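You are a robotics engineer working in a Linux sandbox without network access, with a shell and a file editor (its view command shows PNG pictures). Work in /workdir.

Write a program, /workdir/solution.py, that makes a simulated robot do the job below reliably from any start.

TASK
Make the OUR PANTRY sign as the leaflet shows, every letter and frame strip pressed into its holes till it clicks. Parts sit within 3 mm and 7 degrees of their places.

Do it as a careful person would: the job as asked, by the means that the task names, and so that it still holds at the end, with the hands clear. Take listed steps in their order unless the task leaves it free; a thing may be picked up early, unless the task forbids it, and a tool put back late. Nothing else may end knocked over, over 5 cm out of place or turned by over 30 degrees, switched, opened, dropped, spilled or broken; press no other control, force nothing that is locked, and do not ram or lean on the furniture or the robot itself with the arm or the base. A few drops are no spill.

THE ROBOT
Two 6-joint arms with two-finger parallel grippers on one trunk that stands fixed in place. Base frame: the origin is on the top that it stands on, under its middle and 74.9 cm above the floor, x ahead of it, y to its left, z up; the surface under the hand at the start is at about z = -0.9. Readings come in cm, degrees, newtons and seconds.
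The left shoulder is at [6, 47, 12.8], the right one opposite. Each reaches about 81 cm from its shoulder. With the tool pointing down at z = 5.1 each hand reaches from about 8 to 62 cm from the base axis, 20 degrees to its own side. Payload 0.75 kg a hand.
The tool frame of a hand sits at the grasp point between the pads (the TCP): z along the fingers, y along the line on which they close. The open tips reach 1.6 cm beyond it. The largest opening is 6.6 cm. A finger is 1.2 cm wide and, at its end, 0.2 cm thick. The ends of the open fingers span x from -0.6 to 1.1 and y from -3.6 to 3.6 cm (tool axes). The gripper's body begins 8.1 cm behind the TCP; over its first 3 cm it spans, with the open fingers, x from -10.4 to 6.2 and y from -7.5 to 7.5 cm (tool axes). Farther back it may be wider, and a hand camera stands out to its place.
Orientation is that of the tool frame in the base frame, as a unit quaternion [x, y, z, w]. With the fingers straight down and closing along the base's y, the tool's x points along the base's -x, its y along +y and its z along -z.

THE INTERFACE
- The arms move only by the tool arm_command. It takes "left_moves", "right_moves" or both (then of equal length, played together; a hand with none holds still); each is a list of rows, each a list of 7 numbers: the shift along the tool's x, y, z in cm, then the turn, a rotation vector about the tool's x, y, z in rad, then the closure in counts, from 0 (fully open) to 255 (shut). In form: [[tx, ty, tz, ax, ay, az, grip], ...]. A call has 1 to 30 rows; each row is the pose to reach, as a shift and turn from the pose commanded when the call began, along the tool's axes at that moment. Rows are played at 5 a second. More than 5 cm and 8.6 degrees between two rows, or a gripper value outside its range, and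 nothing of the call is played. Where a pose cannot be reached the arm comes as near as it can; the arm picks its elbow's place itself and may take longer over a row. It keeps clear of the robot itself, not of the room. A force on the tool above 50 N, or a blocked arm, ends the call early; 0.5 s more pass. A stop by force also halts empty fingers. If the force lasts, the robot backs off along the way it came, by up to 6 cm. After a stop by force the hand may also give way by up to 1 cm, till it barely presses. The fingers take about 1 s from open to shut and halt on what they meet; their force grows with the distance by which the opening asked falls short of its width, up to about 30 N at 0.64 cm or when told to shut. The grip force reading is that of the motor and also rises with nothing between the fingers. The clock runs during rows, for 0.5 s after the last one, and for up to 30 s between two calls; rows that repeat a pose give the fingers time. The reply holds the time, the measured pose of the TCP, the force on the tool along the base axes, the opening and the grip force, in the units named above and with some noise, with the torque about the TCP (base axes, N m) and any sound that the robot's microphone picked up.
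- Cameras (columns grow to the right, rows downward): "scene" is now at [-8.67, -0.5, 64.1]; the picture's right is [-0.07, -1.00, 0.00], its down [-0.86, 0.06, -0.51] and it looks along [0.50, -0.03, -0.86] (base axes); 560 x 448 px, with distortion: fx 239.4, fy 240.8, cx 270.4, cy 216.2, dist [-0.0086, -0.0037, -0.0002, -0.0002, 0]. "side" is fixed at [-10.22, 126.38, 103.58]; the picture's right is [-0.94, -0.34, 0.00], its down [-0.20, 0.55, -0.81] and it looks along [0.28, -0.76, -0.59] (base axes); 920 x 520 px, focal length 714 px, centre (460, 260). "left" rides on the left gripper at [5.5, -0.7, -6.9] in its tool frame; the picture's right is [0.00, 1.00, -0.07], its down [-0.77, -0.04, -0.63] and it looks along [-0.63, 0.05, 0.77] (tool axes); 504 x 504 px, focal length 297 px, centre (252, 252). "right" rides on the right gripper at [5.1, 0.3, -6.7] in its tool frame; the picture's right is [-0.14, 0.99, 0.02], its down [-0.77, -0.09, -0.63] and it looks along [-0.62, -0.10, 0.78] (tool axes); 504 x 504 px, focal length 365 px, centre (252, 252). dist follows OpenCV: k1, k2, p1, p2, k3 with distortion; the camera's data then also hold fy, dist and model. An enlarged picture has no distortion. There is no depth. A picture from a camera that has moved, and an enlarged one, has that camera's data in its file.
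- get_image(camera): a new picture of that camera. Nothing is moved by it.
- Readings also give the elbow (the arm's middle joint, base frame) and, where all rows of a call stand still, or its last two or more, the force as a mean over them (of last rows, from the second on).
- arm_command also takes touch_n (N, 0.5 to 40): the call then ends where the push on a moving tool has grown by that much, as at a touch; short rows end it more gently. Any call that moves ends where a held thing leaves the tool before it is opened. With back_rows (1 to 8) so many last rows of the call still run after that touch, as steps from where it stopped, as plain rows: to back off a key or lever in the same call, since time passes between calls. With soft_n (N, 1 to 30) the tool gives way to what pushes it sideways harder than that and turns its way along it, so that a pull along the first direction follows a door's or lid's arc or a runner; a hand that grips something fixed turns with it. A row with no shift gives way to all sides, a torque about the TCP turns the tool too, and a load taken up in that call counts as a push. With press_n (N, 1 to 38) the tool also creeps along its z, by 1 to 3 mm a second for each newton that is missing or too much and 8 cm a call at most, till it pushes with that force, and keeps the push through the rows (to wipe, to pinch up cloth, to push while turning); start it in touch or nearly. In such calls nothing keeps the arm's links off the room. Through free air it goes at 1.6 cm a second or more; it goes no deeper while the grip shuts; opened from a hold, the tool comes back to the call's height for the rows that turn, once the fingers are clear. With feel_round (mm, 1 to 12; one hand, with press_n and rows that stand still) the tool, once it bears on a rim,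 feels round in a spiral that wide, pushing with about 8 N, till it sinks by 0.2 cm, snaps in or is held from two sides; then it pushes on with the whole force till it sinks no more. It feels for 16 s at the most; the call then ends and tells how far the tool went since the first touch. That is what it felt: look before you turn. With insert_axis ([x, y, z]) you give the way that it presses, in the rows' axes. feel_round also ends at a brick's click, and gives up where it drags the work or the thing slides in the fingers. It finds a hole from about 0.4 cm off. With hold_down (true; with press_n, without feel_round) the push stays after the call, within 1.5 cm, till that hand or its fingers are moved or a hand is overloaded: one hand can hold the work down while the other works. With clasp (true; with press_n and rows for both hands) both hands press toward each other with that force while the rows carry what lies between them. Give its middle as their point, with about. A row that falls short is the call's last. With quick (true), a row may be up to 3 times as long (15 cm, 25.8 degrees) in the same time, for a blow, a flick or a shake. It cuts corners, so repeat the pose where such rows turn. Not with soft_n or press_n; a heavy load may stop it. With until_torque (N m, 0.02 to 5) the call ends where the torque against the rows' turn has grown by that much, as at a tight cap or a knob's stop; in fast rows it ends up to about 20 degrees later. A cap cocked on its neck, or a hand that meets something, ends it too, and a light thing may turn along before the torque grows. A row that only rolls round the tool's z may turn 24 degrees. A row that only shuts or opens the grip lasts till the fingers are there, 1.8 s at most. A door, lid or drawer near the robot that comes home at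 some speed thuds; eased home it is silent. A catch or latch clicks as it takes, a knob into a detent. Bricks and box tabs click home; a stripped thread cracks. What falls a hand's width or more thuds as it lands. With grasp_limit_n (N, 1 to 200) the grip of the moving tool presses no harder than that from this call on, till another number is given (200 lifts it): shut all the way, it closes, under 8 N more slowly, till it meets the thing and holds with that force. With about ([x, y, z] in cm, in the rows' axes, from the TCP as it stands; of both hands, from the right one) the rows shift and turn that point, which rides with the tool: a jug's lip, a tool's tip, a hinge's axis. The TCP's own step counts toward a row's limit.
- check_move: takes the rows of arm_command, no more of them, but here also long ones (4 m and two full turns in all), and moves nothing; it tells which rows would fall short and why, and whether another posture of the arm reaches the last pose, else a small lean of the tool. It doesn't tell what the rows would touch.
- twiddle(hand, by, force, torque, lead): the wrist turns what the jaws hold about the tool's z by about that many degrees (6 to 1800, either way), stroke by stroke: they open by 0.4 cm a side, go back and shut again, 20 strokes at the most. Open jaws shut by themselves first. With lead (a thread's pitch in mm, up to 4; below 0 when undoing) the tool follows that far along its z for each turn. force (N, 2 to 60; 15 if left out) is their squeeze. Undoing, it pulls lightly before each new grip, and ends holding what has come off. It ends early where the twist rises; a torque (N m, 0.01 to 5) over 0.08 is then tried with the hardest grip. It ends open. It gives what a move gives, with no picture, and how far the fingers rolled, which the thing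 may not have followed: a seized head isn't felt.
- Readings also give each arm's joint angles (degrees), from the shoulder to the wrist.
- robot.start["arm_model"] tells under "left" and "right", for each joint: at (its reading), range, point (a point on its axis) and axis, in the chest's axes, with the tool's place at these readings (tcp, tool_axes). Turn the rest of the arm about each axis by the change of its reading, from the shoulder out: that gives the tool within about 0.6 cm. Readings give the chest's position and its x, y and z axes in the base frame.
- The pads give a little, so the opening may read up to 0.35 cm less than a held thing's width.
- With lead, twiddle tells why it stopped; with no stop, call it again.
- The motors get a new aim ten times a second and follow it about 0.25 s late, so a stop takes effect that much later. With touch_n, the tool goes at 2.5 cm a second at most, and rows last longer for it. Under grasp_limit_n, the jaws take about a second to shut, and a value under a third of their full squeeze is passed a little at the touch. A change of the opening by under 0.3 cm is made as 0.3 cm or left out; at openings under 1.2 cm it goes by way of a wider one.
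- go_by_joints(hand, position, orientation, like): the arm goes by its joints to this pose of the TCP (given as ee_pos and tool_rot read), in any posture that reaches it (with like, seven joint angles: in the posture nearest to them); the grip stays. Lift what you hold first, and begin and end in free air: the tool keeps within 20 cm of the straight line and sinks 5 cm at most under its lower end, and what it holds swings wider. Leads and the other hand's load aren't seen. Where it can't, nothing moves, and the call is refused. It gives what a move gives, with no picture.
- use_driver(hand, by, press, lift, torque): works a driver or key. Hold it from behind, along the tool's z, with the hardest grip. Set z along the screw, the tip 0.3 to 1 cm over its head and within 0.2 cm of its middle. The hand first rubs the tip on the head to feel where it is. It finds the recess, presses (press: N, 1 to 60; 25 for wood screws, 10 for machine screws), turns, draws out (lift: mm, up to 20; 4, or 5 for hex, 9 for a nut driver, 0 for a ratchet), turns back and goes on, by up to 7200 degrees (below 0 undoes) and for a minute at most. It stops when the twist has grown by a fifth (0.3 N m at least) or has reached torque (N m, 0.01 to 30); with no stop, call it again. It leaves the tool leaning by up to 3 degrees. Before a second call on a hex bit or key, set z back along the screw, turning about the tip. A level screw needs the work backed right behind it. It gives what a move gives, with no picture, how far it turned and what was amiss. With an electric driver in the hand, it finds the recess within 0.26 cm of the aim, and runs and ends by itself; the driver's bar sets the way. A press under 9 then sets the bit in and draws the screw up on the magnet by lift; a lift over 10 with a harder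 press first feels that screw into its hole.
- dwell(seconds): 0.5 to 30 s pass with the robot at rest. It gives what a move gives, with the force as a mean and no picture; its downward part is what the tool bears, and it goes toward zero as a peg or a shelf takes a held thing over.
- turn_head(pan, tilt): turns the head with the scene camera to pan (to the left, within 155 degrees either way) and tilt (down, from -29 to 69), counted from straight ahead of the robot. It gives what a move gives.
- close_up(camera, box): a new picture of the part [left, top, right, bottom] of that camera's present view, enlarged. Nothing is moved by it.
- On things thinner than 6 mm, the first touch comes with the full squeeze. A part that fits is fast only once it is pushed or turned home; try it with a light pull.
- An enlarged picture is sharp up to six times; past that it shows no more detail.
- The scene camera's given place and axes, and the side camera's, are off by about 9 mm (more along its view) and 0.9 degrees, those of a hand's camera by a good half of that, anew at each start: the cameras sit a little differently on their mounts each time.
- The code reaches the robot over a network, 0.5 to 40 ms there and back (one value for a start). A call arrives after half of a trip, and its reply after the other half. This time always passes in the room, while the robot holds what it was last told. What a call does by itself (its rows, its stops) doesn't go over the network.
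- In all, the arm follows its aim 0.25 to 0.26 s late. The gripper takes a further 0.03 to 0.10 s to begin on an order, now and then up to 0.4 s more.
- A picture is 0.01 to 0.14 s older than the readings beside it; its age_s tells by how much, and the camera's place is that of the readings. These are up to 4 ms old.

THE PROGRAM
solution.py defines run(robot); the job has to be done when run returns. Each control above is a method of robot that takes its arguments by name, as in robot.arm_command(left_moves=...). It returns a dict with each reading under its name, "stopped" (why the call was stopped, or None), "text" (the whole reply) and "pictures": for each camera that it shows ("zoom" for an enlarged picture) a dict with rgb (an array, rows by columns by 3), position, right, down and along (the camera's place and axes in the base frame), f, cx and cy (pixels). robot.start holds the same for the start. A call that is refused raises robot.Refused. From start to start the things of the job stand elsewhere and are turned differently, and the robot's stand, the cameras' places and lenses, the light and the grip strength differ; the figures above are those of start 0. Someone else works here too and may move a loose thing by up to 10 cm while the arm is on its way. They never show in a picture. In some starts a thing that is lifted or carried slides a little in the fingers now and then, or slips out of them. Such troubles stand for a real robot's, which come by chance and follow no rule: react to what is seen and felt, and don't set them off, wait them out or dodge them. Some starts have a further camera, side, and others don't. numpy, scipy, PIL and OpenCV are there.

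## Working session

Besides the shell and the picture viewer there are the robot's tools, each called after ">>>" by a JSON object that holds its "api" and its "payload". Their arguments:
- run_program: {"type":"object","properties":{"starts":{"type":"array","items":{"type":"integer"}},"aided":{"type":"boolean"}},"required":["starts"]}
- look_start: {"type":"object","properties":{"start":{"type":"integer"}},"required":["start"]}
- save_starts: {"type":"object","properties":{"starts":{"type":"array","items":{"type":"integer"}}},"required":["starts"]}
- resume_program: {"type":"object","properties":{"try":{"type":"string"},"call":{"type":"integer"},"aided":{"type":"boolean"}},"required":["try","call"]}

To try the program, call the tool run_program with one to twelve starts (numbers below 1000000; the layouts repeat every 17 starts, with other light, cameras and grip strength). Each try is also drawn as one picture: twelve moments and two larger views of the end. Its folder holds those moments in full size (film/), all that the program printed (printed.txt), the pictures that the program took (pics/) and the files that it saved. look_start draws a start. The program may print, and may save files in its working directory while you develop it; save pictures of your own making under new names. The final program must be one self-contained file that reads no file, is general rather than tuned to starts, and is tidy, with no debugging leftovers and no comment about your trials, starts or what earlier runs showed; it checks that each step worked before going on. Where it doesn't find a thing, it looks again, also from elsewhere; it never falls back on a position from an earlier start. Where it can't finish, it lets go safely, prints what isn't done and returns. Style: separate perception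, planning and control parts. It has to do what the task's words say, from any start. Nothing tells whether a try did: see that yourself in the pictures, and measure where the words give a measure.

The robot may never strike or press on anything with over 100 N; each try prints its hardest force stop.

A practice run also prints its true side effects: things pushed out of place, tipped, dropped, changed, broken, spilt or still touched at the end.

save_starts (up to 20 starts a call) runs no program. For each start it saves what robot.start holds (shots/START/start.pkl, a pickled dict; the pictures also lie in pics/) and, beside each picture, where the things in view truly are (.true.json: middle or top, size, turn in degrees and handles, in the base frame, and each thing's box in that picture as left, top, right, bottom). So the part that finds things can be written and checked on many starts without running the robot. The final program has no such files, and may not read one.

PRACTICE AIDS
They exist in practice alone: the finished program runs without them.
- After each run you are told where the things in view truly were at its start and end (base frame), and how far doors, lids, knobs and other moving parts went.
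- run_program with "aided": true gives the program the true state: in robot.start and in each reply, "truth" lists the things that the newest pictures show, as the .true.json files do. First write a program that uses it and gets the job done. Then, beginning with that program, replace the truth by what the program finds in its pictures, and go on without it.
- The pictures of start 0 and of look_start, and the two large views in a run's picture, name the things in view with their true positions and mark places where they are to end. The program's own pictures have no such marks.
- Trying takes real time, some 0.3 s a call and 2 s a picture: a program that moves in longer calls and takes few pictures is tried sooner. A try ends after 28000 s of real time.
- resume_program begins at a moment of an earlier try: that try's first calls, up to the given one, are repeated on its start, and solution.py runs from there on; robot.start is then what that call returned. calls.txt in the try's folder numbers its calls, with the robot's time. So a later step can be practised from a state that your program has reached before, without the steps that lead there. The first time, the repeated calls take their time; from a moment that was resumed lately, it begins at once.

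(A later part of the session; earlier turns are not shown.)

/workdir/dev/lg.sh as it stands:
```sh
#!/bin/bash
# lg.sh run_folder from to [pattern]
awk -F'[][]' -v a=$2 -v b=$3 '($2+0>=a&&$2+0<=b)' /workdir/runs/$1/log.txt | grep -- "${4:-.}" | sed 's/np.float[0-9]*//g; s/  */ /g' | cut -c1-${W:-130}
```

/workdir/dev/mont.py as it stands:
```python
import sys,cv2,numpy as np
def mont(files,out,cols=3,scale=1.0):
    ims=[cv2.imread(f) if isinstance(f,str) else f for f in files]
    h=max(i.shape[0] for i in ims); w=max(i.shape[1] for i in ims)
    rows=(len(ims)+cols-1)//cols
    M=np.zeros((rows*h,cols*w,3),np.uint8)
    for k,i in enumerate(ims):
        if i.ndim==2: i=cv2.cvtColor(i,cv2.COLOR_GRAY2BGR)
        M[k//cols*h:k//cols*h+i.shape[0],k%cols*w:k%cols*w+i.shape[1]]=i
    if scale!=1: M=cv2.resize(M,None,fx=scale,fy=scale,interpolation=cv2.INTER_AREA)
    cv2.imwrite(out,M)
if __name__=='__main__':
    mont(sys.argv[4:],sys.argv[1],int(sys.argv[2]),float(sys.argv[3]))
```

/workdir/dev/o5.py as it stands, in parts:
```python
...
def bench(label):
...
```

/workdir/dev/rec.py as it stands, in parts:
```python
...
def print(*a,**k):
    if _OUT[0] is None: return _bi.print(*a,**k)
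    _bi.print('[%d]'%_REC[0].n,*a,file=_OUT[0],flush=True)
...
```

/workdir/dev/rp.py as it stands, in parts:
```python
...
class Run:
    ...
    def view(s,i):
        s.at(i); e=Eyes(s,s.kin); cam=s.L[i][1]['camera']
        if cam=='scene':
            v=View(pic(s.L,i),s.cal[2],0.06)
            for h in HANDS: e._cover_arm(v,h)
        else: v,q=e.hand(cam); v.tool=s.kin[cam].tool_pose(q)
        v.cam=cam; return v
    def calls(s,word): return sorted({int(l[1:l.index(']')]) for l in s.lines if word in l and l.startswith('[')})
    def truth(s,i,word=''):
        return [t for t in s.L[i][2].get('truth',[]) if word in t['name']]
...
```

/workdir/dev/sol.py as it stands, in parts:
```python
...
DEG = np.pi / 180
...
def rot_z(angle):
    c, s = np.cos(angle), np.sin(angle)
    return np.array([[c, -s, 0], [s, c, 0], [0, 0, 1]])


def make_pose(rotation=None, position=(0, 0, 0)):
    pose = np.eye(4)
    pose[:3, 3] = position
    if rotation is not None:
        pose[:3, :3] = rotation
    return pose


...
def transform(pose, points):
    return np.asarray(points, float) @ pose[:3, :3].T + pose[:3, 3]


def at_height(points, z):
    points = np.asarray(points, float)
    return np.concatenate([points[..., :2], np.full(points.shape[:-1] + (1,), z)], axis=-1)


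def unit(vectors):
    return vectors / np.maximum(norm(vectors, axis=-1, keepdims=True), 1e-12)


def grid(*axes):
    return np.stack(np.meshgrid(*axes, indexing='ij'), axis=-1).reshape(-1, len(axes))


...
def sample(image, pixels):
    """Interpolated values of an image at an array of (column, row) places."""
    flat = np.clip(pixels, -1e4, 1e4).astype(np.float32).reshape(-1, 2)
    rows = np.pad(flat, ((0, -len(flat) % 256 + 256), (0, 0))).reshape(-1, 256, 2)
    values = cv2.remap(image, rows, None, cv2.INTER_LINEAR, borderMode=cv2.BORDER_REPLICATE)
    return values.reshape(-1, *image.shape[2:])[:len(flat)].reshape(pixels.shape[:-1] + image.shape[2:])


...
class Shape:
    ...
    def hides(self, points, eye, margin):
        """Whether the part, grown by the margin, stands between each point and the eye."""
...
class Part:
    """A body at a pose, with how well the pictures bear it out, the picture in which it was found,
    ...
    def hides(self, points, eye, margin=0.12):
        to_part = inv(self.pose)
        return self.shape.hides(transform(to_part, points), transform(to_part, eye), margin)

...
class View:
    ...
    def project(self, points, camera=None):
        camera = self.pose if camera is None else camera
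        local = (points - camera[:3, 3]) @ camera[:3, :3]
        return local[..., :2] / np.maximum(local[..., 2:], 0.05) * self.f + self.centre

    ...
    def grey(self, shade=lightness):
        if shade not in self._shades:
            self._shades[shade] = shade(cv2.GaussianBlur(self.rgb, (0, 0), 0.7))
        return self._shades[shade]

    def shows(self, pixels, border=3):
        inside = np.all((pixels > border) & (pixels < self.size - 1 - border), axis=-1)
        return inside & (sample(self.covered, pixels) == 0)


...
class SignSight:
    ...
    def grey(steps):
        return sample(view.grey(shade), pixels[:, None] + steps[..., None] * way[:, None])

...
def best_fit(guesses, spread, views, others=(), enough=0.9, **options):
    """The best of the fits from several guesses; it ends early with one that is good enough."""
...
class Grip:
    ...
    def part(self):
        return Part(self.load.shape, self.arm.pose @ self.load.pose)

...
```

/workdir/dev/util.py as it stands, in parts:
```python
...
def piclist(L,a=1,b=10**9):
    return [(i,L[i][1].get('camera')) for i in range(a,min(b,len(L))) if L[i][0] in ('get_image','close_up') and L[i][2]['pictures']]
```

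>>> {"api": "run_program", "payload": {"starts": [37,42,47,48,49,46], "aided": true}}

```text
start 37: the program ran to its end; ended at 1320 s after 673 calls; force stops 0; side effects: none; picture: runs/017_start37/film.png
truly, at the start (base frame, cm): sign board middle [30.7, -0.6, 0.1], turned 173.0 degrees; o-shaped letter middle [35.7, 29.3, 1.1], turned -92.0 degrees; u-shaped letter middle [28.4, 35.0, 1.1], turned -92.0 degrees; r-shaped letter middle [43.1, 28.9, 1.1], turned -92.0 degrees; p-shaped letter middle [35.8, 34.7, 1.1], turned -93.0 degrees; a-shaped letter middle [27.9, 24.2, 1.1], turned -92.0 degrees; n-shaped letter middle [43.3, 34.4, 1.1], turned 88.0 degrees; t-shaped letter middle [35.4, 23.9, 1.1], turned -92.0 degrees; r-shaped letter middle [28.2, 29.6, 1.1], turned -92.0 degrees; y-shaped letter middle [42.9, 23.6, 1.1], turned -92.0 degrees; long frame strip middle [21.4, -20.9, 1.3], turned 179.0 degrees; long frame strip middle [21.2, -28.9, 1.3], turned 179.0 degrees; short frame strip middle [21.3, -24.9, 1.3], turned 89.0 degrees; short frame strip middle [21.1, -33.0, 1.3], turned 89.0 degrees; letter board middle [35.6, 29.3, 0.2], turned -92.0 degrees; pantry sign leaflet middle [59.0, -5.5, 12.8], turned -99.0 degrees
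truly, at the end (base frame, cm): sign board middle [30.8, -0.7, 0.1], turned 173.0 degrees; o-shaped letter middle [34.9, -4.8, 1.1], turned 174.0 degrees; u-shaped letter middle [30.4, -4.2, 1.1], turned 173.0 degrees; r-shaped letter middle [42.8, 29.2, 1.1], turned -92.0 degrees; p-shaped letter middle [17.9, 0.1, 1.8], turned 155.0 degrees; a-shaped letter middle [37.9, 1.9, 1.1], turned 174.0 degrees; n-shaped letter middle [33.5, 2.5, 1.0], turned 173.0 degrees; t-shaped letter middle [35.2, 24.0, 1.1], turned -92.0 degrees; r-shaped letter middle [25.8, -3.6, 1.1], turned 173.0 degrees; y-shaped letter middle [42.6, 23.8, 1.1], turned -92.0 degrees; long frame strip middle [21.4, -20.9, 1.3], turned 179.0 degrees; long frame strip middle [21.2, -28.9, 1.3], turned 179.0 degrees; short frame strip middle [21.3, -24.9, 1.3], turned 89.0 degrees; short frame strip middle [21.1, -33.0, 1.3], turned 89.0 degrees; striped tea towel middle [-0.4, -74.6, 2.0], its own corners [[9.7, -82.9, 1.1], [0.3, -69.1, 0.2], [4.2, -69.1, 1.2], [-10.0, -84.6, 0.2]], 29% lying open; letter board middle [35.3, 29.4, 0.2], turned -92.0 degrees

start 42: the program ran to its end; ended at 442 s after 136 calls; force stops 0; side effects: none; picture: runs/017_start42/film.png
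truly, at the start (base frame, cm): sign board middle [27.0, 0.8, 0.0], turned -85.0 degrees; o-shaped letter middle [32.2, 30.2, 1.0], turned 92.0 degrees; u-shaped letter middle [24.2, 35.5, 1.0], turned -88.0 degrees; r-shaped letter middle [39.9, 30.4, 1.0], turned -88.0 degrees; p-shaped letter middle [31.9, 35.8, 1.0], turned -89.0 degrees; a-shaped letter middle [24.6, 24.4, 1.0], turned -88.0 degrees; n-shaped letter middle [39.7, 36.0, 1.0], turned 92.0 degrees; t-shaped letter middle [32.3, 24.7, 1.0], turned -88.0 degrees; r-shaped letter middle [24.4, 29.9, 1.0], turned -88.0 degrees; y-shaped letter middle [40.0, 24.9, 1.0], turned -88.0 degrees; long frame strip middle [33.5, -25.9, 1.2], turned -162.0 degrees; long frame strip middle [36.1, -33.8, 1.2], turned -162.0 degrees; short frame strip middle [34.6, -19.1, 0.1], turned 94.0 degrees; short frame strip middle [37.4, -37.8, 1.2], turned 108.0 degrees; pantry sign leaflet middle [59.6, 9.0, 12.6], turned -83.0 degrees; letter board middle [32.1, 30.2, 0.0], turned -88.0 degrees
truly, at the end (base frame, cm): sign board middle [27.0, 0.8, 0.0], turned -85.0 degrees; o-shaped letter middle [32.2, 30.2, 1.0], turned 92.0 degrees; u-shaped letter middle [25.8, 18.0, 1.2], turned 74.0 degrees; r-shaped letter middle [39.9, 30.4, 1.0], turned -88.0 degrees; p-shaped letter middle [31.9, 35.8, 1.0], turned -89.0 degrees; a-shaped letter middle [24.6, 24.4, 1.0], turned -88.0 degrees; n-shaped letter middle [39.7, 36.0, 1.0], turned 92.0 degrees; t-shaped letter middle [32.3, 24.7, 1.0], turned -88.0 degrees; r-shaped letter middle [24.4, 29.9, 1.0], turned -88.0 degrees; y-shaped letter middle [40.0, 24.9, 1.0], turned -88.0 degrees; long frame strip middle [33.5, -25.9, 1.2], turned -162.0 degrees; long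 frame strip middle [36.1, -33.8, 1.2], turned -162.0 degrees; short frame strip middle [34.6, -19.1, 0.1], turned 94.0 degrees; short frame strip middle [37.4, -37.8, 1.2], turned 108.0 degrees; striped tea towel middle [12.1, -78.5, 1.8], its own corners [[23.3, -85.2, 0.9], [12.0, -73.0, 0.0], [15.9, -72.5, 1.0], [4.1, -89.8, 0.0]], 29% lying open; frame board middle [35.4, -31.8, 0.0], turned -72.0 degrees

start 47: the program ran to its end; ended at 711 s after 275 calls; force stops 0; side effects: none; picture: runs/017_start47/film.png
truly, at the start (base frame, cm): sign board middle [26.3, 3.0, 0.5], turned -95.0 degrees; o-shaped letter middle [31.7, 33.0, 1.5], turned 89.0 degrees; u-shaped letter middle [24.4, 38.5, 1.5], turned -91.0 degrees; r-shaped letter middle [39.1, 32.8, 1.5], turned -92.0 degrees; p-shaped letter middle [31.8, 38.3, 1.5], turned -92.0 degrees; a-shaped letter middle [24.2, 27.9, 1.5], turned -91.0 degrees; n-shaped letter middle [39.2, 38.2, 1.5], turned 88.0 degrees; t-shaped letter middle [31.6, 27.7, 1.5], turned -91.0 degrees; r-shaped letter middle [24.3, 33.2, 1.5], turned -92.0 degrees; y-shaped letter middle [38.9, 27.5, 1.5], turned -91.0 degrees; long frame strip middle [24.0, -22.7, 1.6], turned 179.0 degrees; long frame strip middle [23.9, -30.7, 1.6], turned 179.0 degrees; short frame strip middle [23.9, -26.7, 1.6], turned 89.0 degrees; short frame strip middle [21.7, -16.0, 0.6], turned -94.0 degrees; pantry sign leaflet middle [53.5, 4.0, 13.1], turned -103.0 degrees; letter board middle [31.7, 33.0, 0.5], turned -91.0 degrees
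truly, at the end (base frame, cm): sign board middle [26.3, 2.9, 0.5], turned -95.0 degrees; o-shaped letter middle [32.3, 29.6, 2.7], turned 95.0 degrees; u-shaped letter middle [29.7, 2.7, 1.4], turned -94.0 degrees; r-shaped letter middle [38.9, 32.8, 1.5], turned -92.0 degrees; p-shaped letter middle [31.7, 38.4, 1.5], turned -92.0 degrees; a-shaped letter middle [24.0, 28.0, 1.5], turned -92.0 degrees; n-shaped letter middle [39.1, 38.2, 1.5], turned 88.0 degrees; t-shaped letter middle [31.4, 27.8, 1.5], turned -93.0 degrees; r-shaped letter middle [29.3, -1.9, 1.4], turned -95.0 degrees; y-shaped letter middle [38.8, 27.6, 1.5], turned -92.0 degrees; long frame strip middle [24.0, -22.7, 1.6], turned 179.0 degrees; long frame strip middle [23.9, -30.7, 1.6], turned 179.0 degrees; short frame strip middle [23.9, -26.7, 1.6], turned 89.0 degrees; short frame strip middle [21.7, -16.0, 0.6], turned -94.0 degrees; letter board middle [31.6, 33.1, 0.5], turned -92.0 degrees; frame board middle [23.9, -28.7, 0.5], turned -91.0 degrees

start 48: the program ran to its end; ended at 755 s after 304 calls; force stops 0; side effects: none; picture: runs/017_start48/film.png
truly, at the start (base frame, cm): sign board middle [21.9, 0.1, 0.0], turned 94.0 degrees; o-shaped letter middle [26.1, 30.6, 1.0], turned 89.0 degrees; u-shaped letter middle [18.5, 36.3, 1.0], turned -91.0 degrees; r-shaped letter middle [33.8, 30.5, 1.0], turned -91.0 degrees; p-shaped letter middle [26.1, 36.2, 1.0], turned -91.0 degrees; a-shaped letter middle [18.3, 25.2, 1.0], turned -91.0 degrees; n-shaped letter middle [33.9, 36.1, 1.0], turned 89.0 degrees; t-shaped letter middle [26.0, 25.1, 1.0], turned -91.0 degrees; r-shaped letter middle [18.4, 30.7, 1.0], turned -91.0 degrees; y-shaped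 letter middle [33.7, 25.0, 1.0], turned -91.0 degrees; long frame strip middle [19.3, -22.3, 1.2], turned 173.0 degrees; long frame strip middle [18.3, -30.5, 1.2], turned 173.0 degrees; short frame strip middle [18.8, -26.4, 1.2], turned 83.0 degrees; short frame strip middle [17.8, -34.6, 1.2], turned 83.0 degrees; pantry sign leaflet middle [49.3, 6.4, 12.6], turned -96.0 degrees; letter board middle [26.1, 30.6, 0.0], turned -91.0 degrees
truly, at the end (base frame, cm): sign board middle [21.9, 0.2, 0.0], turned 94.0 degrees; o-shaped letter middle [19.8, 0.7, 2.3], turned 91.0 degrees; u-shaped letter middle [18.3, -0.1, 0.9], turned 94.0 degrees; r-shaped letter middle [18.0, 4.7, 0.9], turned 95.0 degrees; p-shaped letter middle [26.0, 36.3, 1.0], turned -91.0 degrees; a-shaped letter middle [18.3, 25.2, 1.0], turned -90.0 degrees; n-shaped letter middle [33.8, 36.2, 1.0], turned 89.0 degrees; t-shaped letter middle [26.0, 25.2, 1.0], turned -90.0 degrees; r-shaped letter middle [18.3, 30.7, 1.0], turned -91.0 degrees; y-shaped letter middle [33.7, 25.1, 1.0], turned -90.0 degrees; long frame strip middle [19.3, -22.3, 1.2], turned 173.0 degrees; long frame strip middle [18.3, -30.5, 1.2], turned 173.0 degrees; short frame strip middle [18.8, -26.4, 1.2], turned 83.0 degrees; short frame strip middle [17.8, -34.6, 1.2], turned 83.0 degrees; letter board middle [26.0, 30.7, 0.0], turned -90.0 degrees; frame board middle [18.6, -28.5, 0.0], turned -97.0 degrees

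start 49: the program ran to its end; ended at 633 s after 258 calls; force stops 0; side effects: none; picture: runs/017_start49/film.png
truly, at the start (base frame, cm): sign board middle [32.7, 7.6, -0.2], turned -5.0 degrees; o-shaped letter middle [40.8, 35.8, 0.9], turned 98.0 degrees; u-shaped letter middle [31.7, 40.6, 0.9], turned -82.0 degrees; r-shaped letter middle [49.1, 37.0, 0.9], turned -82.0 degrees; p-shaped letter middle [39.9, 41.8, 0.9], turned -82.0 degrees; a-shaped letter middle [33.4, 28.7, 0.9], turned -82.0 degrees; n-shaped letter middle [48.2, 43.0, 0.9], turned 98.0 degrees; t-shaped letter middle [41.7, 29.9, 0.9], turned -82.0 degrees; r-shaped letter middle [32.5, 34.6, 0.9], turned -82.0 degrees; y-shaped letter middle [49.9, 31.1, 0.9], turned -82.0 degrees; long frame strip middle [28.6, -22.4, 1.1], turned 164.0 degrees; long frame strip middle [26.2, -31.1, 1.1], turned 164.0 degrees; short frame strip middle [27.4, -26.7, 1.1], turned 74.0 degrees; short frame strip middle [29.0, -12.8, -0.1], turned -91.0 degrees; frame board middle [26.8, -28.9, -0.2], turned -106.0 degrees; letter board middle [40.8, 35.8, -0.2], turned -82.0 degrees
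truly, at the end (base frame, cm): sign board middle [32.7, 7.6, -0.2], turned -5.0 degrees; o-shaped letter middle [27.9, 11.9, 0.8], turned 175.0 degrees; u-shaped letter middle [33.0, 11.5, 0.8], turned -5.0 degrees; r-shaped letter middle [49.0, 37.0, 0.9], turned -82.0 degrees; p-shaped letter middle [39.9, 41.8, 0.9], turned -82.0 degrees; a-shaped letter middle [27.8, 8.7, 2.1], turned -1.0 degrees; n-shaped letter middle [48.2, 43.0, 0.9], turned 98.0 degrees; t-shaped letter middle [41.6, 29.9, 0.9], turned -82.0 degrees; r-shaped letter middle [38.2, 11.0, 0.8], turned -5.0 degrees; y-shaped letter middle [49.9, 31.1, 0.9], turned -82.0 degrees; long frame strip middle [28.6, -22.4, 1.1], turned 164.0 degrees; long frame strip middle [26.2, -31.1, 1.1], turned 164.0 degrees; short frame strip middle [27.4, -26.7, 1.1], turned 74.0 degrees; short frame strip middle [29.0, -12.8, -0.1], turned -91.0 degrees; striped tea towel middle [9.2, -71.0, 1.5], its own corners [[19.8, -78.6, 0.7], [9.6, -65.4, -0.2], [13.5, -65.2, 0.8], [0.3, -81.6, -0.2]], 29% lying open; letter board middle [40.8, 35.8, -0.2], turned -82.0 degrees

start 46: the program ran to its end; ended at 533 s after 229 calls; force stops 0; side effects: none; picture: runs/017_start46/film.png
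truly, at the start (base frame, cm): sign board middle [34.5, -9.4, 0.1], turned 173.0 degrees; o-shaped letter middle [39.2, 24.9, 1.2], turned 82.0 degrees; u-shaped letter middle [32.0, 31.6, 1.2], turned -97.0 degrees; r-shaped letter middle [47.0, 23.8, 1.2], turned -98.0 degrees; p-shaped letter middle [39.9, 30.6, 1.2], turned -98.0 degrees; a-shaped letter middle [30.5, 20.3, 1.2], turned -98.0 degrees; n-shaped letter middle [47.8, 29.6, 1.2], turned 82.0 degrees; t-shaped letter middle [38.4, 19.2, 1.2], turned -98.0 degrees; r-shaped letter middle [31.2, 25.9, 1.2], turned -98.0 degrees; y-shaped letter middle [46.3, 18.2, 1.2], turned -98.0 degrees; long frame strip middle [36.7, -30.5, 1.4], turned 174.0 degrees; long frame strip middle [35.8, -39.0, 1.4], turned 174.0 degrees; short frame strip middle [36.3, -34.8, 1.4], turned 84.0 degrees; short frame strip middle [35.3, -43.3, 1.4], turned 84.0 degrees; letter board middle [39.2, 24.9, 0.2], turned -98.0 degrees; frame board middle [36.0, -36.9, 0.2], turned -96.0 degrees
truly, at the end (base frame, cm): sign board middle [34.5, -9.5, 0.1], turned 173.0 degrees; o-shaped letter middle [23.3, -3.5, 1.9], turned 82.0 degrees; u-shaped letter middle [34.1, -13.2, 1.1], turned 172.0 degrees; r-shaped letter middle [29.2, -12.5, 1.1], turned 173.0 degrees; p-shaped letter middle [39.9, 30.6, 1.2], turned -98.0 degrees; a-shaped letter middle [30.5, 20.3, 1.2], turned -98.0 degrees; n-shaped letter middle [47.8, 29.6, 1.2], turned 82.0 degrees; t-shaped letter middle [38.4, 19.2, 1.2], turned -98.0 degrees; r-shaped letter middle [32.1, 15.4, 1.0], turned -120.0 degrees; y-shaped letter middle [46.3, 18.2, 1.2], turned -98.0 degrees; long frame strip middle [36.7, -30.5, 1.4], turned 174.0 degrees; long frame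 strip middle [35.8, -39.0, 1.4], turned 174.0 degrees; short frame strip middle [36.3, -34.8, 1.4], turned 84.0 degrees; short frame strip middle [35.3, -43.3, 1.4], turned 84.0 degrees; frame board middle [36.0, -36.9, 0.2], turned -96.0 degrees; striped tea towel middle [7.0, -82.5, 1.9], its own corners [[17.4, -90.5, 1.1], [7.5, -77.0, 0.1], [11.4, -76.9, 1.2], [-2.2, -92.9, 0.1]], 29% lying open
```

```bash
cd /workdir; for s in 37 42 47 48 49 46; do echo "== $s"; grep 'DROP\|Setback\|route \(tip\|set\)\|Traceback\|Error' runs/017_start$s/log.txt | cut -c1-60 | awk '{k=$2" "$3" "$4" "$5; if(k!=p) printf "%s | ", $0; else printf "+"; p=k}'; echo; done
```

```text
== 37
[62] DROP U 13 True | [67] Setback: dropped on purpose | [107] DROP R 6 True | [112] Setback: dropped on purpose | [167] DROP O 20 True | [172] Setback: dropped on purpose | [178] Setback: no hand can bring a O to its place | [181] route tip over left 9.6 1.3420511047585686 [-0.87  0.5 | [183] Setback: the O is not where it was | [188] route tip over left 9.6 1.3420511047585686 [-0.87  0.5 | [190] Setback: the O is not where it was | [195] route tip over right 9.5 1.3420511047585686 [-0.87  0. | [197] Setback: the O is not where it was | [242] DROP A 18 False | [244] Setback: dropped on purpose | [290] DROP N 16 False | [292] Setback: dropped on purpose | [333] DROP P 16 True | [338] Setback: dropped on purpose | [344] route tip over left 21.5 3.7002266174057676 [ 0.   -0. | +[482] Setback: the pegs of the P do not find their holes | +[574] Setback: no hand can bring a P to its place | +[662] Setback: the pegs of the P do not find their holes | 
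== 42
[60] DROP U 6 True | [65] Setback: dropped on purpose | [78] Setback: the U is not where it was | [88] route tip over left 9.4 1.3877023469344114 [-0.87  0.5  | [90] Setback: the U is not where it was | [104] route tip over right 9.6 1.3877023469344114 [0. 1. 0.] | [106] Setback: the U is not where it was | [116] route tip over left 9.5 1.3877023469344114 [-0.5   0.8 | +[120] Setback: the U is not where it was | [133] route tip over right 9.3 1.3877023469344114 [-0.87 -0. | [135] Setback: no hand can bring a U to its place | 
== 47
[60] DROP U 20 False | [62] Setback: dropped on purpose | [119] DROP R 16 False | [121] Setback: dropped on purpose | [175] DROP O 2 True | [180] Setback: dropped on purpose | [185] route tip over left 9.5 1.3269534153578497 [0.5  0.87  | [187] Setback: the O is not where it was | [197] route tip over left 9.5 1.3269534153578497 [-0.5  -0.8 | [199] Setback: the O is not where it was | [209] route tip over left 9.5 1.3269534153578497 [-0.5  -0.8 | [211] Setback: the O is not where it was | [262] Setback: no O is in sight | [272] route tip over left 9.5 1.3269534153578497 [-0.5  -0.8 | [274] Setback: the O is not where it was | 
== 48
[59] DROP U 13 True | [64] Setback: dropped on purpose | [70] route tip over left 9.1 1.3821668858590201 [ 0.87 -0.5  | +[144] DROP R 6 False | [146] Setback: dropped on purpose | [204] DROP O 18 False | [206] Setback: dropped on purpose | [227] route tip over right 9.4 1.3821668858590201 [0.5  0.87 | [229] Setback: the O is not where it was | +[252] route tip over left 9.5 1.3821668858590201 [-0. -1.  0 | [254] Setback: the O is not where it was | [270] route tip over left 9.6 1.3821668858590201 [-0.87  0.5 | [272] Setback: the O is not where it was | [291] route tip over right 9.7 1.3821668858590201 [-0.5   0.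 | [303] Setback: the fingers did not get the O | 
== 49
[60] DROP U 6 False | [62] Setback: dropped on purpose | [108] DROP R 18 False | [110] Setback: dropped on purpose | [154] DROP O 2 False | [156] Setback: dropped on purpose | [196] DROP A 16 True | [201] Setback: dropped on purpose | [207] route tip over right 9.0 1.5003563196770466 [-1.  0.   | +[211] Setback: the A is not where it was | [216] route tip over right 9.0 1.5003563196770466 [-1.  0.   | +[230] Setback: the fingers did not get the A | [236] route tip over right 9.1 1.5003563196770466 [-1.  0.   | [238] Setback: the A is not where it was | [243] route tip over right 9.1 1.5003563196770466 [-1.  0.   | [245] Setback: the A is not where it was | [253] route tip over right 9.2 1.5003563196770466 [-0.5   0. | [257] Setback: the A is not where it was | 
== 46
[62] DROP U 16 True | [68] Setback: dropped on purpose | [107] route set down left 7.8 3.9342143689378974 [ 0.  0. -1 | [116] DROP R 6 True | [121] Setback: dropped on purpose | [127] route set down left 7.8 3.9342143689378974 [ 0.  0. -1 | +[204] DROP O 18 False | [206] Setback: dropped on purpose | [213] Setback: no hand can bring a O to its place | ++++
```

```bash
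cd /workdir && cat > dev/p17.py <<'E'
from rp import *
# crop of the scene view round a named letter at the first survey after a call
ims=[]
for a in sys.argv[1:]:
    n,i,w=a.split(':'); R=Run(n); i=int(i)
    i=next(k for k in range(i,len(R.L)) if R.L[k][0]=='close_up')
    best=None
    for k in (i,i+1,i+2):
        if R.L[k][0]!='close_up': continue
        T=[t for t in R.truth(k,w+'-sh' if len(w)==1 else w)]
        if not T: continue
        t=max(T,key=lambda t:t.get('tilt',0)+t['centre'][2]); v=R.view(k); uv=v.project(np.array(t['centre']))
        if v.shows(uv,20) and best is None: best=(k,t,v,uv)
    k,t,v,uv=best; print(n,k,t['centre'],t.get('yaw'),t.get('tilt'),t['foot_top_z'],round(R.bench.table,2))
    z=3; im=cv2.warpAffine(np.uint8(v.rgb[:,:,::-1]),np.array([[z,0,200-uv[0]*z],[0,z,200-uv[1]*z]]),(400,400),flags=cv2.INTER_CUBIC); ims.append(im)
mont(ims,'dev/a.jpg',4,1)
E
python3 dev/p17.py 17_37:172:o 17_37:338:p 17_42:65:u 17_47:180:o 17_48:206:o 17_49:201:a 17_46:206:o 17_48:64:u
```

```text
17_37 176 [34.7, -4.1, 1.8] 151.0 21 [-0.2, 3.8] -0.46
17_37 342 [36.0, 15.6, 0.6] -79.0 180 [-0.5, 1.6] -0.46
17_42 69 [25.8, 18.0, 1.2] 74.0 151 [-0.7, 3.2] -0.68
17_47 183 [32.3, 29.6, 2.7] 95.0 43 [0.5, 4.8] -0.14
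17_48 211 [19.8, 0.7, 2.3] 91.0 0 [1.2, 3.4] -0.75
17_49 205 [27.5, 8.5, 2.1] 3.0 26 [-0.3, 4.6] -1.08
17_46 211 [23.3, -3.5, 1.9] 82.0 21 [-0.3, 4.0] -0.64
17_48 68 [13.5, 13.5, 2.6] -179.0 90 [0.6, 4.6] -0.75
```

View /workdir/dev/a.jpg

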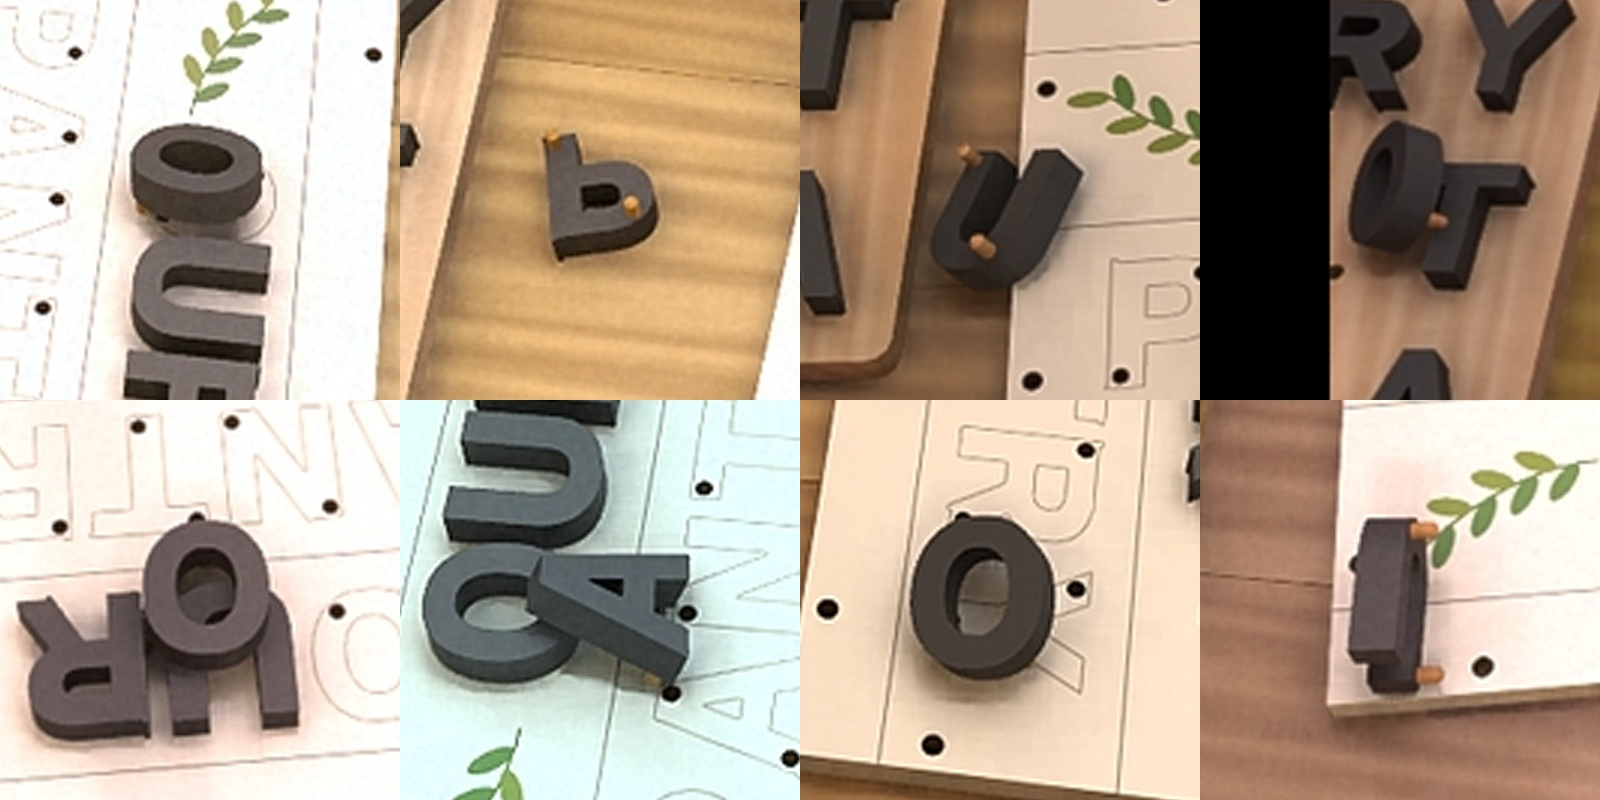

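```bash
cd /workdir && W=150 dev/lg.sh 017_start37 340 425 | grep -v 'spare\|home' | head -40; grep 'get_image' runs/017_start37/calls.txt | awk '$1>340 && $1<430 {printf "%s ",$1}'; echo; W=150 dev/lg.sh 017_start48 66 140 | grep -v 'spare\|home\|down\|press' | head -20; W=150 dev/lg.sh 017_start46 206 214
```

```text
[340] ===== ('P', -11.69, -3.73, 0) 741.2
[342] sign 0.9384288747346072 [-0.01 -0.01 0. -0. 0. -0. ]
[344] stock l[ 22.1 -28.9]1.00 l[ 22.2 -20.8]1.00 s[ 22. -32.9]1.00 s[ 22.1 -24.9]1.00 Y[43.4 23.9]0.98 T[35.9 24.2]0.96 R[43.5 29.3]0.83 P[36.7 15.7]
[344] route tip over left 21.5 3.7002266174057676 [ 0. -0.5 0.87]
[346] sides P 0.84 [36.71 15.66 -1.37] [ 0.03 -0.03 -1. ] 0.86
[346] hover 0.87 [-0.01 -0. 0.01 -0. -0.02 -0.08]
[353] grasp [-0.07 0.08 -0.02] [-0.07 0.02 -0.02] 0.6 -0.18022661740576762 [-0.35 0.39 -0.23]
[357] load 0.81 [ 0.01 0. -0.02 0.45 0.73 0.73]
[369] sign 0.9384288747346072 [ 0. 0. 0. -0. 0. 0.]
[371] stock l[ 22.1 -28.9]1.00 l[ 22.2 -20.8]1.00 s[ 22. -32.9]1.00 s[ 22.1 -24.9]1.00 Y[43.4 23.9]0.97 T[35.9 24.2]0.96 R[43.5 29.3]0.84 P[12.5 11. ]
[371] route tip over left 9.2 1.3420511047585686 [ 0.87 -0.5 0. ]
[374] sides P 0.85 [12.68 11.13 -0.8 ] [-0.59 0.81 0.01] 0.79
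[374] hover 0.75 [ 0.15 0.1 0. 0.03 0.01 -0.11]
[380] grasp [0. 0.01 0.05] [-0. -0.02 0.02] 0.6 -0.08205110475856858 [0.71 0.09 3.52]
[383] load 0.76 [-0.04 0.4 -0.01 0.84 0.13 10.26]
[392] sign 0.9394904458598726 [-0. -0. 0. -0. 0. 0.]
[394] stock l[ 22.1 -28.9]1.00 l[ 22.2 -20.8]1.00 s[ 22. -32.9]1.00 s[ 22.1 -24.9]1.00 Y[43.4 23.9]0.98 T[35.9 24.2]0.96 P[43.7 29.5]0.83 R[36.5 0.8]0
[394] route insert left 1.2 3.7002266174057676 [ 0. 0.26 -0.97]
[396] sides P 0.77 [43.63 29.39 -0.1 ] [ 0. -0.05 1. ] 0.77
[396] hover 0.7 [ 0.01 -0. -0.03 0.01 0.03 0.07]
[404] grasp [0.09 0.07 0.12] [0.09 0.06 0.12] 0.6 -0.23022661740576744 [ 0.45 -0.15 2.02]
[408] sign 0.92 [-0. 0. 0. 0. 0. 0.03] 0.85 [-0. 0.02 -0. 0.03 0.03 0.04]
[408] load 0.62 [ 0.01 0. -0.01 -0.95 -0.07 0.76]
[412] down 0.7 [0.01 0.03 0.72 0.02 0.02 0.72] [ 1.3 -1.4 3.5]
[413] down 0.45 [ 0.03 -0.01 0.72 0.03 -0.02 0.72] [-2.6 2.3 4.5]
[414] down 0.2 [ 0.03 -0.01 0.71 0.03 -0.02 0.71] [-2.3 1.9 6.8]
[415] feel 0.25 [ 0.43 -0.37 0.69 0.26 -0.2 0.7 ] [-5.6 5.7 3.7]
[416] feel 0.25 [0.08 0.1 0.68 0.08 0.1 0.67] [-5.3 6.9 3.5]
[417] feel 0.25 [-0.02 -0.3 0.68 0.16 -0.46 0.67] [ 5.6 -7.9 3.1]
[418] feel 0.25 [ 0.07 -0.29 0.68 0.08 -0.3 0.68] [-2.2 2.8 6.4]
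[419] down -0.1 [ 0.11 -0.33 0.66 0.13 -0.34 0.68] [ 5.8 -5.9 10.8]
[420] feel 0.5 [ 0.65 -0.61 0.66 0.3 -0.23 0.66] [-5.6 5.9 2.7]
[421] feel 0.5 [-0.29 -0. 0.66 -0.28 -0.02 0.67] [-4.3 6.4 4.3]
[422] feel 0.5 [ 0.09 -0.38 0.68 0.45 -0.68 0.69] [ 6.2 -7.5 3.8]
[423] feel 0.5 [ 0.16 -0.09 0.67 0.17 -0.1 0.66] [-5.1 6.4 3.8]
[424] down -0.1 [ 0.19 -0.17 0.66 0.2 -0.19 0.67] [-3. 4. 11.]
346 357 374 383 396 407 427 
[66] ===== ('U', 0.02, 3.61, 0) 128.2
[68] sign 0.9851694915254238 [-0. -0. 0. -0. 0. 0.]
[70] stock l[ 19.2 -22.5]1.00 l[ 18.1 -30.7]1.00 s[ 18.7 -26.6]1.00 s[ 17.6 -34.8]1.00 Y[33.9 24.7]0.97 O[26.4 30.5]0.96 T[26.2 24.9]0.96 P[26.4 35.9]
[70] route tip over left 9.1 1.3821668858590201 [ 0.87 -0.5 0. ]
[73] sides U 0.82 [13.66 13.82 1.14] [-1. 0. 0.] 0.82
[73] hover 1.0 [-0. -0. 0. -0. 0. -0.]
[73] route tip over left 9.1 1.3821668858590201 [ 0.87 -0.5 0. ]
[75] hover 1.0 [-0.02 -0.02 0.01 -0.12 0. 0.19]
[81] grasp [-0.06 0.03 -0.04] [-0.07 0.02 -0.04] 0.6 -0.12216688585902014 [ 0.82 4.42 -0.02]
[85] load 1.0 [-0.01 -0.01 -0.02 -0.63 1.4 -0.16]
[97] sign 1.0 [-0. 0. 0. -0. 0. -0.]
[99] stock l[ 19.2 -22.5]1.00 l[ 18.1 -30.7]1.00 s[ 18.7 -26.6]1.00 s[ 17.6 -34.8]1.00 Y[33.9 24.7]0.97 O[26.4 30.5]0.96 T[26.2 24.9]0.94 P[26.4 35.9]
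[99] route insert right 1.5 1.1748418529801672 [ 0. 0. -1.]
[101] sides U 0.92 [20.02 -8.85 0.67] [-0.28 0.21 0.94] 0.49
[101] hover 0.9 [-0. 0. 0. -0.02 -0.01 -0.06]
[101] route insert right 0.5 4.028029210217716 [ 0. 0. -1.]
[103] hover 0.96 [ 0. 0.01 0. -0.02 -0.02 0.02]
[109] grasp [0.04 0.06 0.09] [-0.05 0.1 0.02] 0.6 -0.1480292102177163 [-0.63 -2.5 1.51]
[114] sign 1.0 [ 0. 0.01 0. -0. 0. 0.01] 1.0 [ 0.01 -0.01 -0. -0. 0. -0.06]
[114] load 0.89 [ 0.01 -0.15 -0.12 3.15 -0.04 0.22]
[206] Setback: dropped on purpose
[209] ===== ('O', -4.79, 3.64, 0) 401.3
[211] sign 0.9427312775330396 [ 0.01 0.02 -0. 0. -0. -0. ]
[213] spare short strip [ 52.32 -10.35 1.73] 0.67 [0.63 1.25 0.56] True
[213] spare short strip [52.52 -8.78 1.72] 0.67 [0.64 1.25 0.56] True
[213] spare short strip [52.72 -7.19 1.7 ] 0.67 [0.65 1.24 0.56] True
[213] spare short strip [52.57 -8.74 1.69] 0.51 [0.64 1.24 0.58] True
[213] spare P [ 19.48 -38.4 1.5 ] 0.51 [0.82 0.95 1.12] True
[213] spare P [ 19.48 -38.39 1.5 ] 0.51 [0.83 0.96 1.12] True
[213] spare O [30.56 14.87 1.94] 0.54 [0.97 1.13 0.68] False
[213] spare O [30.71 14.87 1.87] 0.54 [0.66 0.88 1.07] False
[213] spare O [30.72 14.87 1.86] 0.53 [0.64 0.85 1.14] True
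[213] spare O [30.9 15.05 1.41] 0.52 [0.63 0.97 0.9 ] False
[213] spare O [30.55 14.88 1.93] 0.51 [0.63 0.83 0.98] False
[213] stock l[ 36.8 -30. ]1.00 l[ 35.9 -38.6]0.95 s[ 35.5 -42.8]1.00 s[ 36.4 -34.3]1.00 Y[46.3 18.7]0.98 T[38.4 19.8]0.95 P[39.8 31. ]0.90 N[47.8 30.1
[213] Setback: no hand can bring a O to its place
[214] ===== ('O', -4.79, 3.64, 0) 437.5
```

```bash
cd /workdir && cat dev/o6.py; grep -h '   hover' runs/016_*/log.txt | awk '{print $3}' | sort -n | head -30 | tr '\n' ' '; echo; grep -h '   hover' runs/017_*/log.txt | awk '{print $3}' | sort -n | tr '\n' ' '; echo;  grep -h '   load' runs/01[67]_*/log.txt | awk '{print $3}' | sort -n | head -40| tr '\n' ' '
```

```text
from rp import *
import time
np.set_printoptions(precision=2)
for n in sys.argv[1:]:
    R=Run(n); b=R.bench; i=R.calls('stock')[0]; i=[j for j,c in piclist(R.L,1,i+1) if c=='scene'][-1]; middle,left,right=[R.view(j) for j in (i-2,i-1,i)]; t0=time.time()
    tiles = [(view, (x, y), 12) for x in (20, 43) for view, y in ((left, 41), (left, 19), (middle, 0), (right, -19), (right, -41))]
    F=take_stock(b,tiles); k=len(F); F=take_stock(b,tiles,F,True); out=[]
    for j,p in enumerate(F):
        kk=p.shape.kind.lower(); T=[t for t in R.L[0][2]['truth'] if t['name'].startswith(kk[:5] if len(kk)>1 else kk+'-')]
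        t=min(T,key=lambda t:norm(p.middle[:2]-t['centre'][:2])); d=norm(p.middle[:2]-t['centre'][:2]); dy=abs((yaw_of(p.pose)/DEG-t['yaw']+90*('short' in kk)+90)%(360//len(p.shape.symmetries))-90)
        out.append('%s%s%.2f%s'%('*'*(j>=k),p.shape.kind[0],p.score,'' if d<1 and dy<6 else '(!%.1f %d)'%(d,dy)))
    print(n,len(F),' '.join(out),'%.0fs'%(time.time()-t0),'L',np.min([p.colour[2] for p in F if p.shape.is_letter]),'S',np.min([p.colour[1] for p in F if not p.shape.is_letter]),'g',np.max([p.colour[0] for p in F]))
0.64 0.67 0.69 0.7 0.72 0.73 0.73 0.73 0.74 0.75 0.75 0.75 0.75 0.75 0.75 0.75 0.76 0.77 0.78 0.78 0.78 0.79 0.79 0.79 0.79 0.8 0.8 0.8 0.8 0.8 
0.13 0.14 0.2 0.33 0.33 0.35 0.4 0.42 0.48 0.5 0.53 0.53 0.53 0.55 0.6 0.6 0.62 0.69 0.69 0.7 0.7 0.7 0.73 0.74 0.75 0.75 0.75 0.75 0.75 0.75 0.76 0.77 0.79 0.8 0.81 0.85 0.85 0.85 0.85 0.86 0.86 0.87 0.87 0.88 0.89 0.89 0.89 0.89 0.9 0.9 0.9 0.9 0.91 0.91 0.92 0.92 0.93 0.93 0.93 0.93 0.96 0.96 0.98 1.0 1.0 1.0 
0.3 0.54 0.59 0.61 0.61 0.61 0.61 0.62 0.62 0.63 0.63 0.64 0.64 0.64 0.65 0.65 0.65 0.66 0.66 0.66 0.66 0.67 0.67 0.68 0.68 0.69 0.69 0.69 0.69 0.7 0.7 0.7 0.7 0.71 0.71 0.71 0.71 0.71 0.71 0.72 
```

```bash
cd /workdir && cat dev/mkcal.py dev/e5.py | head -60; cat > dev/o7.py <<'E'
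from rp import *
import glob
def fill(part, view):
    sh=part.shape
    reach=np.linspace(-1,1,21)
    pts=transform(part.pose, at_height(grid(reach,reach)*sh.half_size, sh.height/2))
    behind=pts+5*unit(pts-view.eye)
    inside,near=(part.hides(behind,view.eye,m) for m in (-0.1,0.15))
    g=sample(view.grey(sh.shade),view.project(pts))
    return np.mean(g[~near]<np.percentile(g[inside],85)*1.1)
for d in sorted(glob.glob('runs/01[0-7]_*')):
    n=str(int(d[5:8]))+'_'+d.split('start')[1]
    try: R=Run(n); i=R.calls('stock')[0]
    except Exception as e: continue
    b=R.bench; i=[j for j,c in piclist(R.L,1,i+1) if c=='scene'][-1]; v=R.view(i-1); out=[]
    for t in R.L[0][2]['truth']:
        if t['name'][:2] in ('r-','p-'):
            F=[best_fit([Part(b.shapes[k],make_pose(rot_z(t['yaw']*DEG),at_height(t['centre'],b.holder_top)+(x,y,0))) for x in (-.4,0,.4) for y in (-.4,0,.4)],(1,1,.1,1,1,8),[v],enough=2) for k in 'RP']
            out.append('%s %+.2f (%.2f %.2f)'%(t['name'][0],F[0].score-F[1].score,fill(F[0],v),fill(F[1],v)))
    print(n,' | '.join(sorted(out)))
E
python3 dev/o7.py
```

```text
import sys,pickle,numpy as np
sys.path.insert(0,'dev'); from util import rundir,load
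c=pickle.load(open(rundir(sys.argv[1])+'/cal.pkl','rb')); s=load(sys.argv[1])[0][2]
print('CAL=',repr((c[0].tolist(),float(c[1]),c[2].tolist(),{h:v.tolist() for h,v in c[3].items()},c[4].tolist())))
S={k:s[k] for k in ('arm_model','chest position','left_ee_pos','right_ee_pos')}
S['pictures']={h:{k:np.array(s['pictures'][h][k]).tolist() for k in ('position','right','down','along')} for h in ('left','right')}
print('START0=',repr(S))
print('''
def resumed(robot):
    robot.start['pictures']=START0['pictures']; job=Job(robot)
    for h,k in job.kinematics.items(): k.__init__(START0,h); k.set_errors(np.array(CAL[3][h])); job.arms[h]._lose_track()
    job.bench=Bench(np.array(CAL[0]),CAL[1]); job.bench.leaflet=Part(Leaflet(),np.array(CAL[4])); job.planner=Planner(job.bench,job.kinematics)
    p=robot.get_image(camera='scene')['pictures']['scene']; job.eyes.overview=View(p,np.array(CAL[2]))
    return job
''')
def run(robot):
    job=resumed(robot); arm=job.arms['right']; arm.opening=0
    T=arm.pose; up=(T[:3,:3].T@UP*2.5).tolist()
    job.link.call('arm_command',right_moves=[[*up,0,0,0,255]]*3)
    arm._lose_track(); arm.jump(arm.aim)
    for s in SLOTS[:12]: job.bench.seat(s)
    job.find_sign(); seat=job.bench.goals(SLOTS[11])[0]; shape=job.bench.shapes['short strip']
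    print('was at',transform(inv(seat)@T,FINGER_END))
    arm=job.arms['left']; arm.opening=0
    for k,s in enumerate((4,3,2,1,0)):
        tool=make_pose(rot_z(9.5*DEG)@DOWN,transform(seat,(s,0,shape.height)))@make_pose(position=-FINGER_END)
        if k==0: job.move(arm,arm.joints_for(shifted(tool,UP*3)))
        arm.glide(shifted(tool,UP*1.2),speed=4); arm.home_in(shifted(tool,UP*.5),[FINGER_END],.15); arm.glide(shifted(tool,UP*-.1),speed=2,free=False)
        print('site',s,arm.miss(tool,FINGER_END))
        ok=arm.press(transform(tool,FINGER_END),42,.8)
        job.lift(arm,1.3)
        if ok: break
10_0 p -0.22 (0.00 0.00) | r +0.04 (0.27 0.61) | r +0.06 (0.08 0.51)
10_16 p -0.20 (0.00 0.00) | r +0.06 (0.00 0.50) | r +0.07 (0.04 0.50)
10_2 p -0.22 (0.00 0.00) | r +0.05 (0.00 0.51) | r +0.06 (0.11 0.55)
10_6 p -0.21 (0.00 0.00) | r +0.07 (0.00 0.47) | r +0.07 (0.00 0.54)
10_7 p -0.22 (0.00 0.00) | r +0.06 (0.05 0.49) | r +0.06 (0.05 0.55)
10_8 p -0.20 (0.00 0.00) | r +0.01 (0.00 0.41) | r +0.06 (0.00 0.43)
16_17 p -0.24 (0.00 0.00) | r +0.03 (0.00 0.41) | r +0.05 (0.00 0.47)
16_18 p -0.20 (0.00 0.00) | r +0.08 (0.00 0.37) | r +0.13 (0.00 0.38)
16_19 p -0.21 (0.00 0.00) | r +0.05 (0.00 0.44) | r +0.07 (0.00 0.47)
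16_21 p -0.20 (0.00 0.00) | r +0.04 (0.00 0.44) | r +0.06 (0.00 0.53)
16_22 p -0.21 (0.00 0.00) | r +0.05 (0.00 0.41) | r +0.06 (0.00 0.44)
16_23 p -0.21 (0.00 0.00) | r +0.07 (0.00 0.48) | r +0.07 (0.00 0.52)
16_24 p -0.22 (0.00 0.00) | r +0.05 (0.00 0.54) | r +0.07 (0.00 0.43)
16_26 p -0.21 (0.00 0.00) | r +0.05 (0.00 0.42) | r +0.07 (0.00 0.53)
16_27 p -0.19 (0.00 0.00) | r +0.05 (0.00 0.44) | r +0.06 (0.00 0.51)
16_28 p -0.22 (0.00 0.00) | r +0.05 (0.00 0.40) | r +0.05 (0.00 0.46)
16_29 p -0.21 (0.00 0.00) | r +0.00 (0.00 0.45) | r +0.05 (0.00 0.48)
16_33 p -0.20 (0.00 0.00) | r +0.07 (0.00 0.44) | r +0.07 (0.00 0.48)
17_37 p -0.21 (0.00 0.00) | r +0.02 (0.00 0.46) | r +0.07 (0.00 0.50)
17_42 p -0.21 (0.00 0.00) | r +0.01 (0.00 0.40) | r +0.06 (0.00 0.45)
17_46 p -0.22 (0.00 0.00) | r +0.01 (0.00 0.45) | r +0.06 (0.00 0.48)
17_47 p -0.22 (0.00 0.00) | r +0.06 (0.00 0.43) | r +0.07 (0.00 0.49)
17_48 p -0.24 (0.00 0.00) | r +0.04 (0.00 0.41) | r +0.07 (0.00 0.51)
17_49 p -0.21 (0.00 0.00) | r +0.05 (0.00 0.44) | r +0.05 (0.00 0.51)
```

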